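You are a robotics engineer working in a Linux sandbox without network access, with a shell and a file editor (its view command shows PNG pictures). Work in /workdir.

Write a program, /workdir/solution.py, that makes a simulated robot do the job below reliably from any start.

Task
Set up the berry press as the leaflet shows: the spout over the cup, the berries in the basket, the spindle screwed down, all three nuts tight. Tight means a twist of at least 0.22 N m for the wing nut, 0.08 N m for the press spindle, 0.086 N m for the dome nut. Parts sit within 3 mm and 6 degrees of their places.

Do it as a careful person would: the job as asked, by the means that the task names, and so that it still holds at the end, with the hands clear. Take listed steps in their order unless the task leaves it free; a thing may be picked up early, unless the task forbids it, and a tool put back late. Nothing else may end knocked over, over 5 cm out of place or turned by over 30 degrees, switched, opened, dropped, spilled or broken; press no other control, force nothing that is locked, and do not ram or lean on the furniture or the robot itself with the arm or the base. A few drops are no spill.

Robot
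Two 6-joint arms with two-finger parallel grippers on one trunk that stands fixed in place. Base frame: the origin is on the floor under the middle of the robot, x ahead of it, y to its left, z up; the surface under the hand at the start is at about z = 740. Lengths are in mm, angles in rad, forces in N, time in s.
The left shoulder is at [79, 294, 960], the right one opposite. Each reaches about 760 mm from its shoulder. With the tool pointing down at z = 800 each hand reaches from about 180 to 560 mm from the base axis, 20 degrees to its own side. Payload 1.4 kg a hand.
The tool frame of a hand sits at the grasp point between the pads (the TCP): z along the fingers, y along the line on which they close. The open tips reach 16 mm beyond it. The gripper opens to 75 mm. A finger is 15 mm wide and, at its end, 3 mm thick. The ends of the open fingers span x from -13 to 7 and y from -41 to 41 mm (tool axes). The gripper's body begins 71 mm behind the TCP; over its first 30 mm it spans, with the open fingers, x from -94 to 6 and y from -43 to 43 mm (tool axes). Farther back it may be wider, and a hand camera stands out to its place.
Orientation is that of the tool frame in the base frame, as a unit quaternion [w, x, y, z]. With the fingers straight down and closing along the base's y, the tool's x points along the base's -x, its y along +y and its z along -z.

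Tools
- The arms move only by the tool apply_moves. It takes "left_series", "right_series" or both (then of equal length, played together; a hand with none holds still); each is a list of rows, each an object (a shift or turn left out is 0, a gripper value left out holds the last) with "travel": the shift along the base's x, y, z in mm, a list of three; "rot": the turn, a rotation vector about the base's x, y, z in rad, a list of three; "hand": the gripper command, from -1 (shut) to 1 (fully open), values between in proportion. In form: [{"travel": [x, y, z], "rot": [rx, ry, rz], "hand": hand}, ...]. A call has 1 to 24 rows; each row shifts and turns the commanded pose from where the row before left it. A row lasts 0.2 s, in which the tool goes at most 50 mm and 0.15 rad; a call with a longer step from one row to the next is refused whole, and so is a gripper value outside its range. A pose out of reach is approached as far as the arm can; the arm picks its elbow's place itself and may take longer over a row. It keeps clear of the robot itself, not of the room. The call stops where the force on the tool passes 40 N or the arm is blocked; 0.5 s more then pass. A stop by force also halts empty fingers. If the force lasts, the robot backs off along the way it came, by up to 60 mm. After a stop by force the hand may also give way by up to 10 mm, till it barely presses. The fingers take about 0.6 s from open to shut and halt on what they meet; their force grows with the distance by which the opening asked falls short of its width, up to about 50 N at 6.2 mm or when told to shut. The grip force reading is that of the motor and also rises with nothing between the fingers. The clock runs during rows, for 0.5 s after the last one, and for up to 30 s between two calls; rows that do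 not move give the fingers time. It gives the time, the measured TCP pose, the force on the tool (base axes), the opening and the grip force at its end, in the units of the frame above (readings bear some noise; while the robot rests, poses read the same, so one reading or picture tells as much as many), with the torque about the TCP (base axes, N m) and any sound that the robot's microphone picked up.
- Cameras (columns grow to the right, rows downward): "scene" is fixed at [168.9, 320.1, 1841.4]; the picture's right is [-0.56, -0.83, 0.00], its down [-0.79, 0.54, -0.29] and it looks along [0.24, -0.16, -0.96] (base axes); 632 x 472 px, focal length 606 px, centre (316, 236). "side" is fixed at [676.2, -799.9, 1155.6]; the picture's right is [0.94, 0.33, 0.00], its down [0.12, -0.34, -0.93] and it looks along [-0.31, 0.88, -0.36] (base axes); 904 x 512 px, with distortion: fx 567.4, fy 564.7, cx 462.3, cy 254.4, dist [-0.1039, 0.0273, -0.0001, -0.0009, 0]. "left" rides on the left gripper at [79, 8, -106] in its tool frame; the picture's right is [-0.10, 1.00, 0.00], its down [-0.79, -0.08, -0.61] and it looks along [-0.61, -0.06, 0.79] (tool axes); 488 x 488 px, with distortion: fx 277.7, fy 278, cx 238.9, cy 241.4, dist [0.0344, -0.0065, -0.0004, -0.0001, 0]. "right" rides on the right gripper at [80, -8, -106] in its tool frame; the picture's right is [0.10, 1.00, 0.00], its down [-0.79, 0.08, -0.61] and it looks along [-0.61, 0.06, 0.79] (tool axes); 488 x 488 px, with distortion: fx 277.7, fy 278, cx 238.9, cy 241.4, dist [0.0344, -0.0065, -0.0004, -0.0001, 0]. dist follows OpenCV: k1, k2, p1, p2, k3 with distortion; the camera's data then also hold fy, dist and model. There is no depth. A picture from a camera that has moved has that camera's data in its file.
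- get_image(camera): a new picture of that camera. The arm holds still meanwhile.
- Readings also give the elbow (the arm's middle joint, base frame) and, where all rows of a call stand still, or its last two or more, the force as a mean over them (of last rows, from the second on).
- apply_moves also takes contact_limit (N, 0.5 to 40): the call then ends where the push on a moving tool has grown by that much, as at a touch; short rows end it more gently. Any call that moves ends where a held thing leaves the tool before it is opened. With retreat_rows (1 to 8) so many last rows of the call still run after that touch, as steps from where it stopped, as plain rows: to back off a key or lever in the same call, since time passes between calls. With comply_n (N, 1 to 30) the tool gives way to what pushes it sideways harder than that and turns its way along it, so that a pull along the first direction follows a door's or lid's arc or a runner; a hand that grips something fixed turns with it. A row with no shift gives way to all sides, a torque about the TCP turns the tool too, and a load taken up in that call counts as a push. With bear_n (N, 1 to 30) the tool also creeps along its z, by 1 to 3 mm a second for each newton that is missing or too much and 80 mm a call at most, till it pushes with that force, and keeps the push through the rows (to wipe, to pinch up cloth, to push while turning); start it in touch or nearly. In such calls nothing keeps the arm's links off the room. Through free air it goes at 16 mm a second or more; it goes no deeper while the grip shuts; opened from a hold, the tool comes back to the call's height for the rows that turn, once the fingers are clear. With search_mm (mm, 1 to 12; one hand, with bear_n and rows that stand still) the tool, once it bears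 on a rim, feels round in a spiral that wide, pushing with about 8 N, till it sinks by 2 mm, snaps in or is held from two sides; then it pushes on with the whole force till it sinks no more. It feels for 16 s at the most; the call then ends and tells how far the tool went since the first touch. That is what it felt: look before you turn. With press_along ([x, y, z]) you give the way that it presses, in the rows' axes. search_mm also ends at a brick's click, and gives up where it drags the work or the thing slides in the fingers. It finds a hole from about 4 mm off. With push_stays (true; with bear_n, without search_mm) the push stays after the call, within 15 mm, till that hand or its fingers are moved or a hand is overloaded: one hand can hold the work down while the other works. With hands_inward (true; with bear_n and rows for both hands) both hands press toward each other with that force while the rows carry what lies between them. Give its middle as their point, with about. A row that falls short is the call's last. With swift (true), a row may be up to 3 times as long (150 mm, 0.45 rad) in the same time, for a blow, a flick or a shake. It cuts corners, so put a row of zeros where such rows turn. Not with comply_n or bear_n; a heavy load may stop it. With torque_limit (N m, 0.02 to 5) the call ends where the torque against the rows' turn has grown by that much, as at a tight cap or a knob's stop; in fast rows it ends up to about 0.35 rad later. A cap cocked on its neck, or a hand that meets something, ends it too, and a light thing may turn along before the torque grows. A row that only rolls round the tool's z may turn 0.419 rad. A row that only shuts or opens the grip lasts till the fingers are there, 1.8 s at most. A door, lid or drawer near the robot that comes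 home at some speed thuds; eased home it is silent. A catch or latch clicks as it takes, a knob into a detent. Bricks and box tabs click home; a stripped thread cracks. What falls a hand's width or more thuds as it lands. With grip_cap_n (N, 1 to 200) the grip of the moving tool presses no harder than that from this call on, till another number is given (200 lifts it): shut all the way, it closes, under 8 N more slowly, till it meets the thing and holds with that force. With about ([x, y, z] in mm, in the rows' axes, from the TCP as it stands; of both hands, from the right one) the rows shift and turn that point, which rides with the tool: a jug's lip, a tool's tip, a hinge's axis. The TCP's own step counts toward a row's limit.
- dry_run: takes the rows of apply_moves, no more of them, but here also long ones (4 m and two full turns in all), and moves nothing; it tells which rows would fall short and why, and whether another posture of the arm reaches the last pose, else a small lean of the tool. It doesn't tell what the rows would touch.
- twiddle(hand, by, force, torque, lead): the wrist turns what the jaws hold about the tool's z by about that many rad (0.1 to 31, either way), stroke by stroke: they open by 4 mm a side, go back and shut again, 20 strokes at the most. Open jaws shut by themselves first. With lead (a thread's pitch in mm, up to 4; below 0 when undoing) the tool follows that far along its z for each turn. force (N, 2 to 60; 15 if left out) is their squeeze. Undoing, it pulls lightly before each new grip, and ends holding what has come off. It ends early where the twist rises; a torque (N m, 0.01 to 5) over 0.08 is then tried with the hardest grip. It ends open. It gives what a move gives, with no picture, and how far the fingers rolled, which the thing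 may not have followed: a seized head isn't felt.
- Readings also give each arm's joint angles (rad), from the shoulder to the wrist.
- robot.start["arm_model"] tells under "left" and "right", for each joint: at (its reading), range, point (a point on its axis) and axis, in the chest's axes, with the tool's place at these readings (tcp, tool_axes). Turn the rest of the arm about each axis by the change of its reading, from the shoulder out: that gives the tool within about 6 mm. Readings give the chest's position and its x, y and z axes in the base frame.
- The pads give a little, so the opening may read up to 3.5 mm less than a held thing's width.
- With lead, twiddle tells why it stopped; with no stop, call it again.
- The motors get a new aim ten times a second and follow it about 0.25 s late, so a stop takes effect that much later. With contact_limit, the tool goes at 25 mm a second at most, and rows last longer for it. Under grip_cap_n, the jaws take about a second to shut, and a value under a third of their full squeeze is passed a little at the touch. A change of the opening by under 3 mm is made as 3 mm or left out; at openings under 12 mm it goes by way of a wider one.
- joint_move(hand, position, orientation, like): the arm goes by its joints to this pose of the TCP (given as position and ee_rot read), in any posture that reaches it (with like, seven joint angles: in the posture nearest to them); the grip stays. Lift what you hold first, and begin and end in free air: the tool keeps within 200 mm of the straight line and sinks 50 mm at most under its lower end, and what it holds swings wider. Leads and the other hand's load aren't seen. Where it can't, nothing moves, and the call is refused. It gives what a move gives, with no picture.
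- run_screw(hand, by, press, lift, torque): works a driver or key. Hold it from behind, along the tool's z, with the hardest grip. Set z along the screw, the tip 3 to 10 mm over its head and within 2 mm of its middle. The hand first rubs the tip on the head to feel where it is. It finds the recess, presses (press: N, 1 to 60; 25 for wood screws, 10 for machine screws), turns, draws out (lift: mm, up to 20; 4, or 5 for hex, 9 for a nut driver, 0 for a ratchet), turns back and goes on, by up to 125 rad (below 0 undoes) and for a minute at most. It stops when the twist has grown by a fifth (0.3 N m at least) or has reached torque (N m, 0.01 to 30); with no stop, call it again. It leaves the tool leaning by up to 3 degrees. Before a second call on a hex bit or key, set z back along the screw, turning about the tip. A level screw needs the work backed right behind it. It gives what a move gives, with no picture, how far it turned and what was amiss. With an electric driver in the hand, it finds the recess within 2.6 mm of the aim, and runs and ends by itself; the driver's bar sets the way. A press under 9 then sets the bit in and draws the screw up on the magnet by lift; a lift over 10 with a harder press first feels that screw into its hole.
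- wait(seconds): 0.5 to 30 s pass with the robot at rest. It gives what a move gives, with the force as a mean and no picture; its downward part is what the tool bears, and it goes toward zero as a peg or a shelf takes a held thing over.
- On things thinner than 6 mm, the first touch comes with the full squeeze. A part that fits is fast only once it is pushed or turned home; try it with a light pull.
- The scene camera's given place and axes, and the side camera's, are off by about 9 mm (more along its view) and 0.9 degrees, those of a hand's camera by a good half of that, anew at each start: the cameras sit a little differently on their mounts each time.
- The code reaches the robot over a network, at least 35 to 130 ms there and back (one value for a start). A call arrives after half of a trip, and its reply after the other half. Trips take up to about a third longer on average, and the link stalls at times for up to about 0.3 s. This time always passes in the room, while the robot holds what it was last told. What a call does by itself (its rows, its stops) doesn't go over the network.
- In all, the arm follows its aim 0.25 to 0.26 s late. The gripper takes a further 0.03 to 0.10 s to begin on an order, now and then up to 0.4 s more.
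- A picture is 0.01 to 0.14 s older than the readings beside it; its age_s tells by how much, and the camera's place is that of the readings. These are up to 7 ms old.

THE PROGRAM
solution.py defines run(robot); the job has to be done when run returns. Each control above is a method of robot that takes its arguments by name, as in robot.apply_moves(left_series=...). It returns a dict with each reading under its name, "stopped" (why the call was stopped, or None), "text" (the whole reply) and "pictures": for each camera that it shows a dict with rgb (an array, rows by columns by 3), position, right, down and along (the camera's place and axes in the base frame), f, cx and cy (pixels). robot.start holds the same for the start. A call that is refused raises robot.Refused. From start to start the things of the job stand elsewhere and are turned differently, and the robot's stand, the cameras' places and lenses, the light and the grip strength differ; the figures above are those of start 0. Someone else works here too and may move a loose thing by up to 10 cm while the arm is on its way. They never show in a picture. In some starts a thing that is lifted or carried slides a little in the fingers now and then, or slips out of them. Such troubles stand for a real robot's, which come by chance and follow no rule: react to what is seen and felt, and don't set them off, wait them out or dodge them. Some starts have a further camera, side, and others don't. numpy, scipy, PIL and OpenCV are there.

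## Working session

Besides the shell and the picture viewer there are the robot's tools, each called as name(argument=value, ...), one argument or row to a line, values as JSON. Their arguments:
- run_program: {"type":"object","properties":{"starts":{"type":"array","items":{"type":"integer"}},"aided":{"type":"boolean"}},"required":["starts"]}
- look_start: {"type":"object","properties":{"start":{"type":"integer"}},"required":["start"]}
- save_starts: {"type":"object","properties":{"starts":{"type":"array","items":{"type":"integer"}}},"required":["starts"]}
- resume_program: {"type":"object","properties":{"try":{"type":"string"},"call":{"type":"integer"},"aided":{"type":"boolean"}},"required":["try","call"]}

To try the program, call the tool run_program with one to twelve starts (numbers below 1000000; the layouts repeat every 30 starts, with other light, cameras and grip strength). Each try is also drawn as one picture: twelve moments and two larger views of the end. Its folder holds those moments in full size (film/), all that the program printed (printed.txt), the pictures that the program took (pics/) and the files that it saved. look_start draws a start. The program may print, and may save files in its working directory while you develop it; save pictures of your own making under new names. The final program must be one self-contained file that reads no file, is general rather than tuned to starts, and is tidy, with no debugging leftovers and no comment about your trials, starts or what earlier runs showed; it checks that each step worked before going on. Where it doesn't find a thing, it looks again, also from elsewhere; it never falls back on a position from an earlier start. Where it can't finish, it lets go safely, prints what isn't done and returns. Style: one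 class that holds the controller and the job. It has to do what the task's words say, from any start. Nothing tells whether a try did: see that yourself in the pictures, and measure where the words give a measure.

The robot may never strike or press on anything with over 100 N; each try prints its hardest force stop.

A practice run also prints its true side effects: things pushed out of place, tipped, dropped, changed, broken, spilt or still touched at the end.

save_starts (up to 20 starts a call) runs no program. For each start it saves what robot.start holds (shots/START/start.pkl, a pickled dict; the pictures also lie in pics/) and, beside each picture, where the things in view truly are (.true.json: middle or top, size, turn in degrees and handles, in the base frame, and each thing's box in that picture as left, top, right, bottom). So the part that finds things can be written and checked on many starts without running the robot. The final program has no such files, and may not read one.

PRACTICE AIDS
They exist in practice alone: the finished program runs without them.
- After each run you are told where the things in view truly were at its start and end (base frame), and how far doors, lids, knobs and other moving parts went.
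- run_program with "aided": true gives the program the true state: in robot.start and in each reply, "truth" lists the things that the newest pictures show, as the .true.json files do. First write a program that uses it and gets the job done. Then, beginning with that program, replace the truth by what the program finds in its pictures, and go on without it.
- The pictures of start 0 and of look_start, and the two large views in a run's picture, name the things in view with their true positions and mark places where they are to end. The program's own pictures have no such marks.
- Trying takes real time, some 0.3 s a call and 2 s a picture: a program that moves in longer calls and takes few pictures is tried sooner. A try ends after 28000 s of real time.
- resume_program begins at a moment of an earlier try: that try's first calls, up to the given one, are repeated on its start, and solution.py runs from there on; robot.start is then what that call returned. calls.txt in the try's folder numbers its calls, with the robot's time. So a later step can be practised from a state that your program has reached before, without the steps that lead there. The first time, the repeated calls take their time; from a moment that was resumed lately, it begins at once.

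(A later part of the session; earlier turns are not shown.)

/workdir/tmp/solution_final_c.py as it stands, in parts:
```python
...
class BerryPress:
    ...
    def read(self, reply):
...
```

View /workdir/tmp/a.jpg

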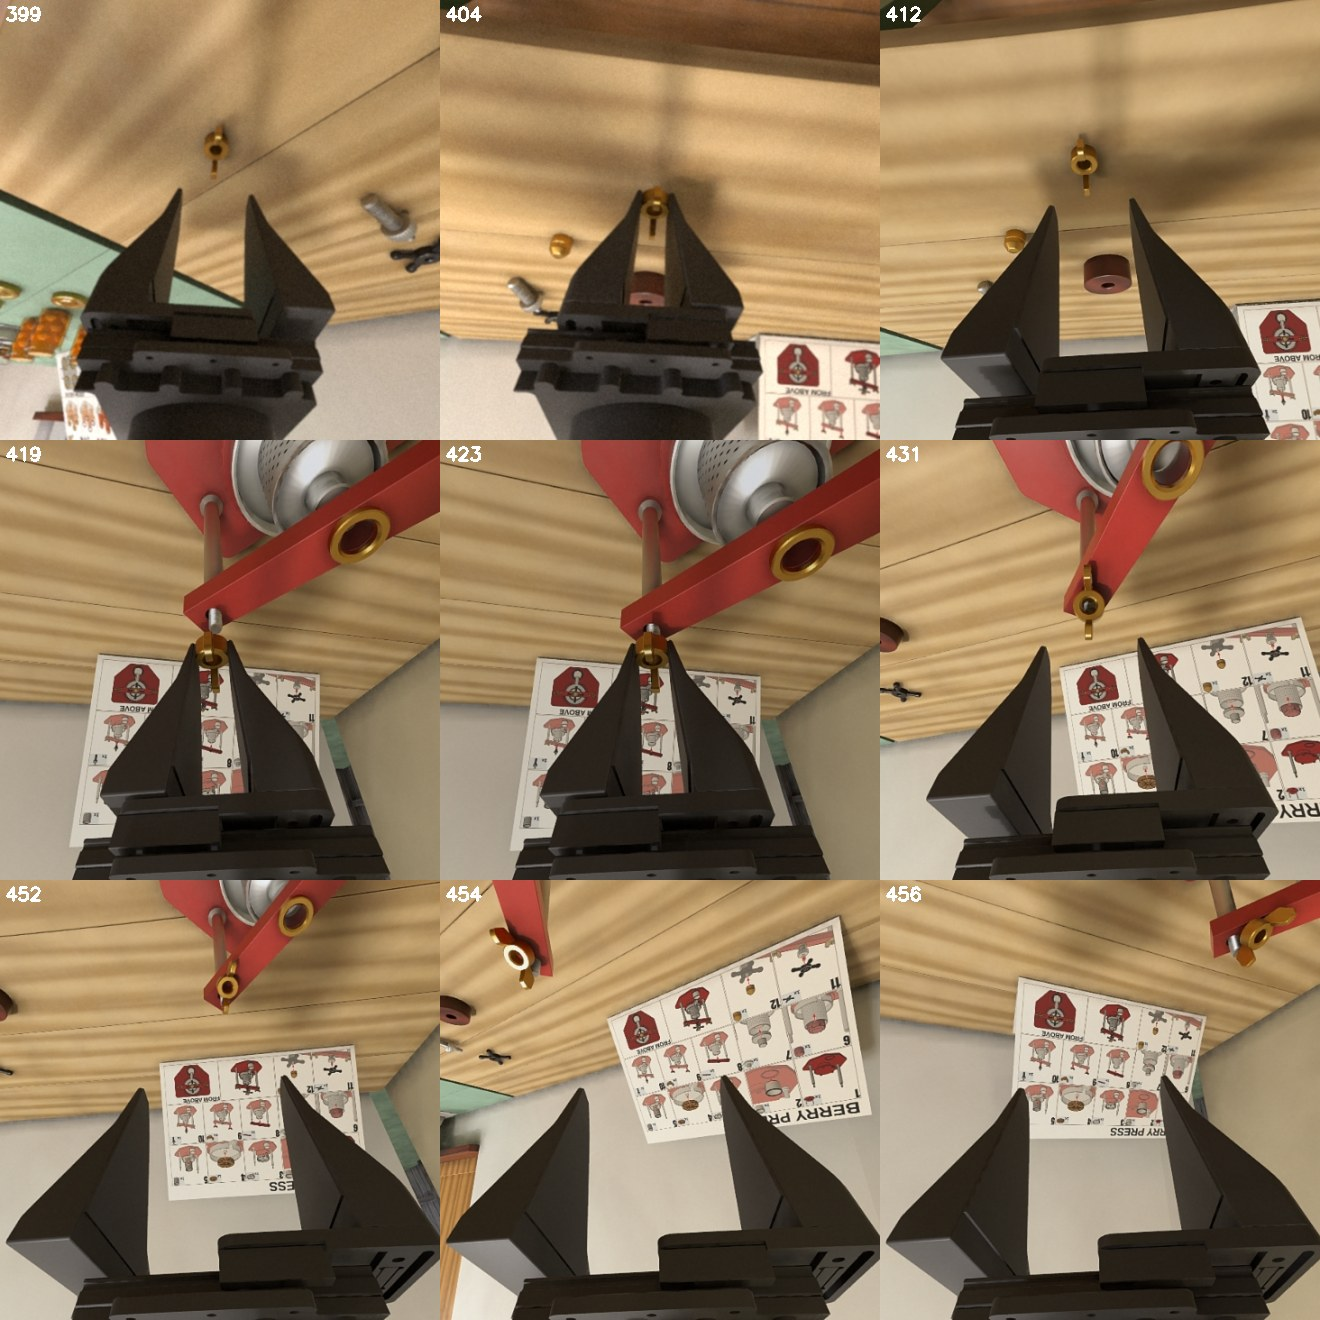

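```bash
cd /workdir && cat > solution.py <<'E'
exec(open('/workdir/tmp/probe224.py').read())
E
cat > tmp/probe224.py <<'E'
def run(robot):
    r = robot.start
    print({k: r[k] for k in r if k.startswith('left') and 'joint' not in k}, r['time_s'])
    print(r['text'][:600])
    for cam in ('left', 'scene'):
        for t in robot.get_image(camera=cam).get('truth', []):
            if t['name'] in ('wing nut', 'press yoke'): print(cam, {k: v for k, v in t.items() if k != 'box'})
E
```

```text
(no output)
```

resume_program(
  try="080_start224",
  call=434,
  aided=true,
)

```text
start 224: the program ran to its end; ended at 897 s after 2 calls; force stops 0; side effects: bp nut0 is still touched; picture: runs/081_start224/film.png
truly, at the start (base frame, mm): berry press frame middle [529.0, 124.0, 830.0], turned -94.0 degrees; enamel juice cup middle [504.0, 563.0, 757.0], turned -126.0 degrees; spouted juice pan middle [582.0, 352.0, 750.0], turned -153.0 degrees; grooved drain disc middle [386.0, 389.0, 745.0], turned 142.0 degrees; perforated press basket middle [661.0, 483.0, 774.0], turned -92.0 degrees; muslin berry parcel middle [397.0, 488.0, 761.0], turned -122.0 degrees; pressing plate middle [373.0, 128.0, 756.0], turned -123.0 degrees; press yoke middle [693.0, -44.0, 750.0], turned 12.0 degrees; cross handle middle [701.0, -198.0, 745.0], turned -38.0 degrees; wing nut middle [430.0, -284.0, 750.0], turned -47.0 degrees; wing nut middle [359.0, -145.0, 750.0], turned 98.0 degrees; press spindle middle [594.0, -212.0, 751.0], turned -105.0 degrees; dome nut middle [463.0, -144.0, 750.0], turned 161.0 degrees; spindle holder middle [545.0, -60.0, 753.0], turned -90.0 degrees
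truly, at the end (base frame, mm): berry press frame middle [380.0, 341.0, 830.0], turned -43.0 degrees; enamel juice cup middle [340.0, 298.0, 769.0], turned -109.0 degrees; spouted juice pan middle [393.0, 353.0, 802.0], turned -43.0 degrees; grooved drain disc middle [404.0, 365.0, 801.0], turned 158.0 degrees; perforated press basket middle [403.0, 365.0, 830.0], turned -62.0 degrees; muslin berry parcel middle [402.0, 362.0, 827.0], turned -122.0 degrees; pressing plate middle [404.0, 365.0, 864.0], turned -62.0 degrees; press yoke middle [403.0, 365.0, 902.0], turned -43.0 degrees; cross handle middle [701.0, -198.0, 745.0], turned -38.0 degrees; wing nut middle [445.0, 314.0, 923.0], turned -11.0 degrees; wing nut middle [345.0, 421.0, 918.0], turned -170.0 degrees; press spindle middle [594.0, -212.0, 751.0], turned -105.0 degrees; dome nut middle [463.0, -144.0, 750.0], turned 161.0 degrees; leaflet middle [829.0, 370.0, 873.0], turned -90.0 degrees; spindle holder middle [545.0, -60.0, 753.0], turned -90.0 degrees
{'left_position': [462.9, 310.0, 938.0], 'left_ee_rot': [0.122, 0.086, 0.989, -0.015], 'left_contact_force': [1.9, -0.8, 1.4], 'left_moment': [0.01, 0.05, -0.01], 'left_finger_gap': 2.7, 'left_grasp_force': 58.9, 'left_elbow': [195.9, 304.0, 1197.1]} 897.0
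time_s: 897.0
left_position: [462.9, 310.0, 938.0]
left_ee_rot: [0.122, 0.086, 0.989, -0.015]
left_contact_force: [1.9, -0.8, 1.4]
left_moment: [0.01, 0.05, -0.01]
left_finger_gap: 2.7
left_grasp_force: 58.9
left_joint angles: [-0.028, 0.456, 0.0, 1.415, 1.03, 1.513, -0.194]
left_elbow: [195.9, 304.0, 1197.1]
right_position: [224.2, -429.2, 988.7]
right_ee_rot: [0.038, 0.312, 0.949, -0.014]
right_contact_force: [0.0, 0.2, 0.6]
right_moment: [-0.07, 0.03, -0.05]
right_finger_gap: 40.9
right_grasp_force: 0.1
right_joint angles: [-0.66, -0.147, 0.0, 1.915, 1.293, 1.573, -0.024]
right_elbow: [45.1
left {'name': 'press yoke', 'centre': [403.0, 365.0, 902.0], 'size': [188.0, 24.0, 21.0], 'yaw': -43.0, 'tilt': 0, 'foot_top_z': [892.0, 913.0]}
left {'name': 'wing nut', 'centre': [445.0, 314.0, 923.0], 'size': [40.0, 18.0, 21.0], 'yaw': -11.0, 'tilt': 47, 'foot_top_z': [901.0, 945.0]}
left {'name': 'wing nut', 'centre': [345.0, 421.0, 918.0], 'size': [40.0, 18.0, 21.0], 'yaw': -170.0, 'tilt': 0, 'foot_top_z': [908.0, 929.0]}
scene {'name': 'press yoke', 'centre': [403.0, 365.0, 902.0], 'size': [188.0, 24.0, 21.0], 'yaw': -43.0, 'tilt': 0, 'foot_top_z': [892.0, 913.0]}
scene {'name': 'wing nut', 'centre': [445.0, 314.0, 923.0], 'size': [40.0, 18.0, 21.0], 'yaw': -11.0, 'tilt': 47, 'foot_top_z': [901.0, 945.0]}
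scene {'name': 'wing nut', 'centre': [345.0, 421.0, 918.0], 'size': [40.0, 18.0, 21.0], 'yaw': -170.0, 'tilt': 0, 'foot_top_z': [908.0, 929.0]}
```

```bash
cd /workdir && cp tmp/solution_final_c.py solution.py
```

```text
(no output)
```

```bash
cd /workdir; cat > tmp/t121.py <<'E'
import numpy as np
N=(np.nan,np.nan)
D={215:((372,108,9),(383,49),(370,125,9),(367,141),(367,141),(366,142),(367,141),(367,142,9),(367,142),(367,142)),
216:((393,176,-22),(372,121),(400,193,-22),(406,207),(406,208),(406,210),(406,208),(406,207,158),(406,206),(406,207)),
217:((439,99,57),(488,66),(425,109,58),(412,118),(412,118),(412,119),(411,118),(411,118,-123),(410,118),(411,118)),
218:((444,88,66),(498,63),(429,97,68),(414,103),(414,103),N,(414,103),(414,103,66),(414,103),(414,103)),
219:((387,170,133),(431,209),(374,156,132),(362,145),(362,145),(364,146),(362,145),(363,146,-46),(363,146),(363,146)),
220:((437,-350,61),(489,-380),(420,-342,63),(406,-334),(407,-334),(404,-334),(406,-334),(407,-333,-119),(406,-334),(407,-333)),
221:((375,165,-42),(337,120),(388,177,-43),N,(398,189),(399,190),(398,188),(398,189,-42),(399,189),(398,189)),
222:((383,331,-56),(335,297),(398,340,-52),(410,350),(410,351),(407,351),(409,350),(410,350,124),(410,350),(410,350)),
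223:((468,252,89),(526,251),(449,252,93),(433,251),(433,252),(430,254),(433,251),(435,253,90),(435,253),(435,253)),
225:((380,163,-149),(348,213),(389,146,-149),(397,132),(397,131),(395,132),(396,131),(397,133,-149),(397,133),(397,133)),
226:((384,144,124),(433,177),(369,133,124),(355,124),(355,125),(354,125),(354,125),(356,126,124),(355,126),(356,126))}
R=lambda a:np.array([[np.cos(np.radians(a)),-np.sin(np.radians(a))],[np.sin(np.radians(a)),np.cos(np.radians(a))]])
n=np.linalg.norm
for s,(f,cup,pan,disc,bas,ber,pl,yo,ha,sp) in D.items():
    ax=np.array(f[:2])+R(f[2])@(0,34); pa=np.array(pan[:2])+R(pan[2])@(0,16)
    print(s,'vs frame: cup %.1f pan %.1f (%+d deg) disc %.1f basket %.1f plate %.1f yoke %.1f handle %.1f | berries vs frame %.1f vs basket %.1f'%(n(cup-ax-R(f[2])@(0,-92.8)),n(pa-ax),pan[2]-f[2],n(disc-ax),n(bas-ax),n(pl-ax),n(yo[:2]-ax),n(ha-ax),n(ber-ax),n(np.subtract(ber,bas))))
E
python3 tmp/t121.py; cmp solution.py tmp/solution_final_c.py && cmp solution.py runs/080_start226/solution.py && echo "solution.py is the file of run 080"; grep -n "dbg\|open(\|pickle\|truth\|/workdir" solution.py; grep -n "^import\|^from\|^class \|^def run" solution.py
```

```text
215 vs frame: cup 2.0 pan 1.1 (+0 deg) disc 0.7 basket 0.7 plate 0.7 yoke 0.5 handle 0.5 | berries vs frame 0.8 vs basket 1.4
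216 vs frame: cup 1.1 pan 0.4 (+0 deg) disc 0.6 basket 0.5 plate 0.5 yoke 0.6 handle 1.5 | berries vs frame 2.5 vs basket 2.0
217 vs frame: cup 1.0 pan 0.9 (+1 deg) disc 1.6 basket 1.6 plate 0.7 yoke 0.7 handle 0.7 | berries vs frame 2.1 vs basket 1.0
218 vs frame: cup 1.1 pan 1.7 (+2 deg) disc 1.6 basket 1.6 plate 1.6 yoke 1.6 handle 1.6 | berries vs frame nan vs basket nan
219 vs frame: cup 1.5 pan 1.5 (-1 deg) disc 1.8 basket 1.8 plate 1.8 yoke 1.2 handle 1.2 | berries vs frame 2.0 vs basket 2.2
220 vs frame: cup 1.6 pan 1.9 (+2 deg) disc 1.4 basket 0.6 plate 1.4 yoke 0.6 handle 1.4 | berries vs frame 3.3 vs basket 3.0
221 vs frame: cup 1.9 pan 1.9 (-1 deg) disc nan basket 1.3 plate 2.3 yoke 1.3 handle 1.8 | berries vs frame 1.3 vs basket 1.4
222 vs frame: cup 1.3 pan 0.6 (+4 deg) disc 1.2 basket 1.5 plate 2.2 yoke 1.2 handle 1.2 | berries vs frame 4.3 vs basket 3.0
223 vs frame: cup 0.8 pan 1.7 (+4 deg) disc 1.9 basket 1.2 plate 1.9 yoke 1.1 handle 1.1 | berries vs frame 4.2 vs basket 3.6
225 vs frame: cup 1.8 pan 1.6 (+0 deg) disc 1.9 basket 2.9 plate 3.2 yoke 1.0 handle 1.0 | berries vs frame 3.1 vs basket 2.2
226 vs frame: cup 0.3 pan 0.9 (+0 deg) disc 1.3 basket 0.8 plate 1.8 yoke 1.0 handle 1.3 | berries vs frame 1.8 vs basket 1.0
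solution.py is the file of run 080
8:from collections import namedtuple
9:from copy import copy
10:from functools import partial
11:from itertools import product
13:import cv2
14:import numpy as np
15:from numpy.linalg import inv, norm
16:from scipy.spatial import ConvexHull
123:class Lathe:
188:class Hull:
349:class Grip:
436:class Part:
494:class View:
842:class Arm:
984:class Trouble(Exception):
988:class BerryPress:
2453:def run(robot):
```

View /workdir/runs/080_start218/film.png

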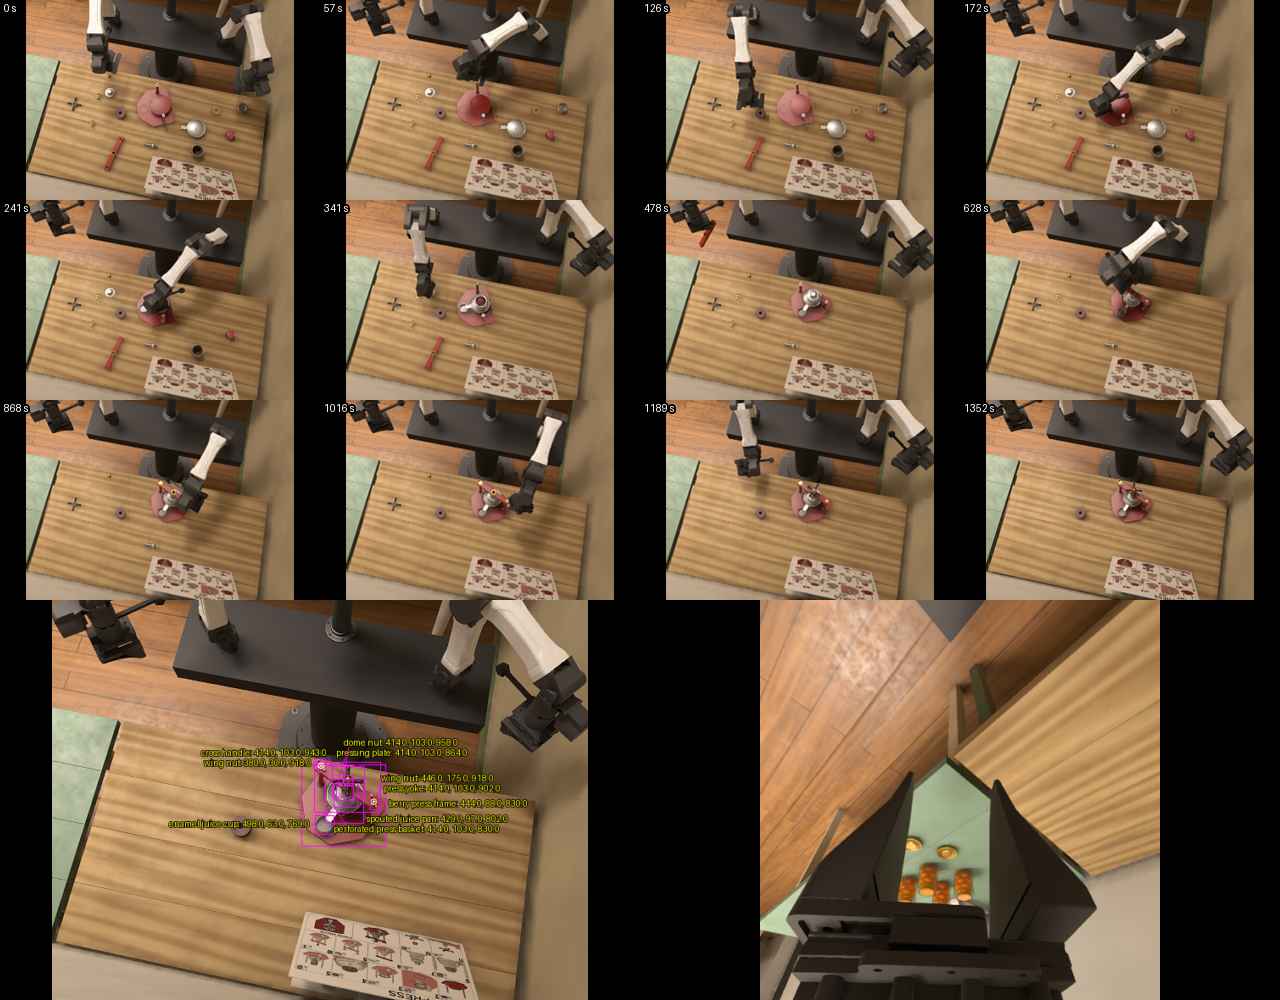

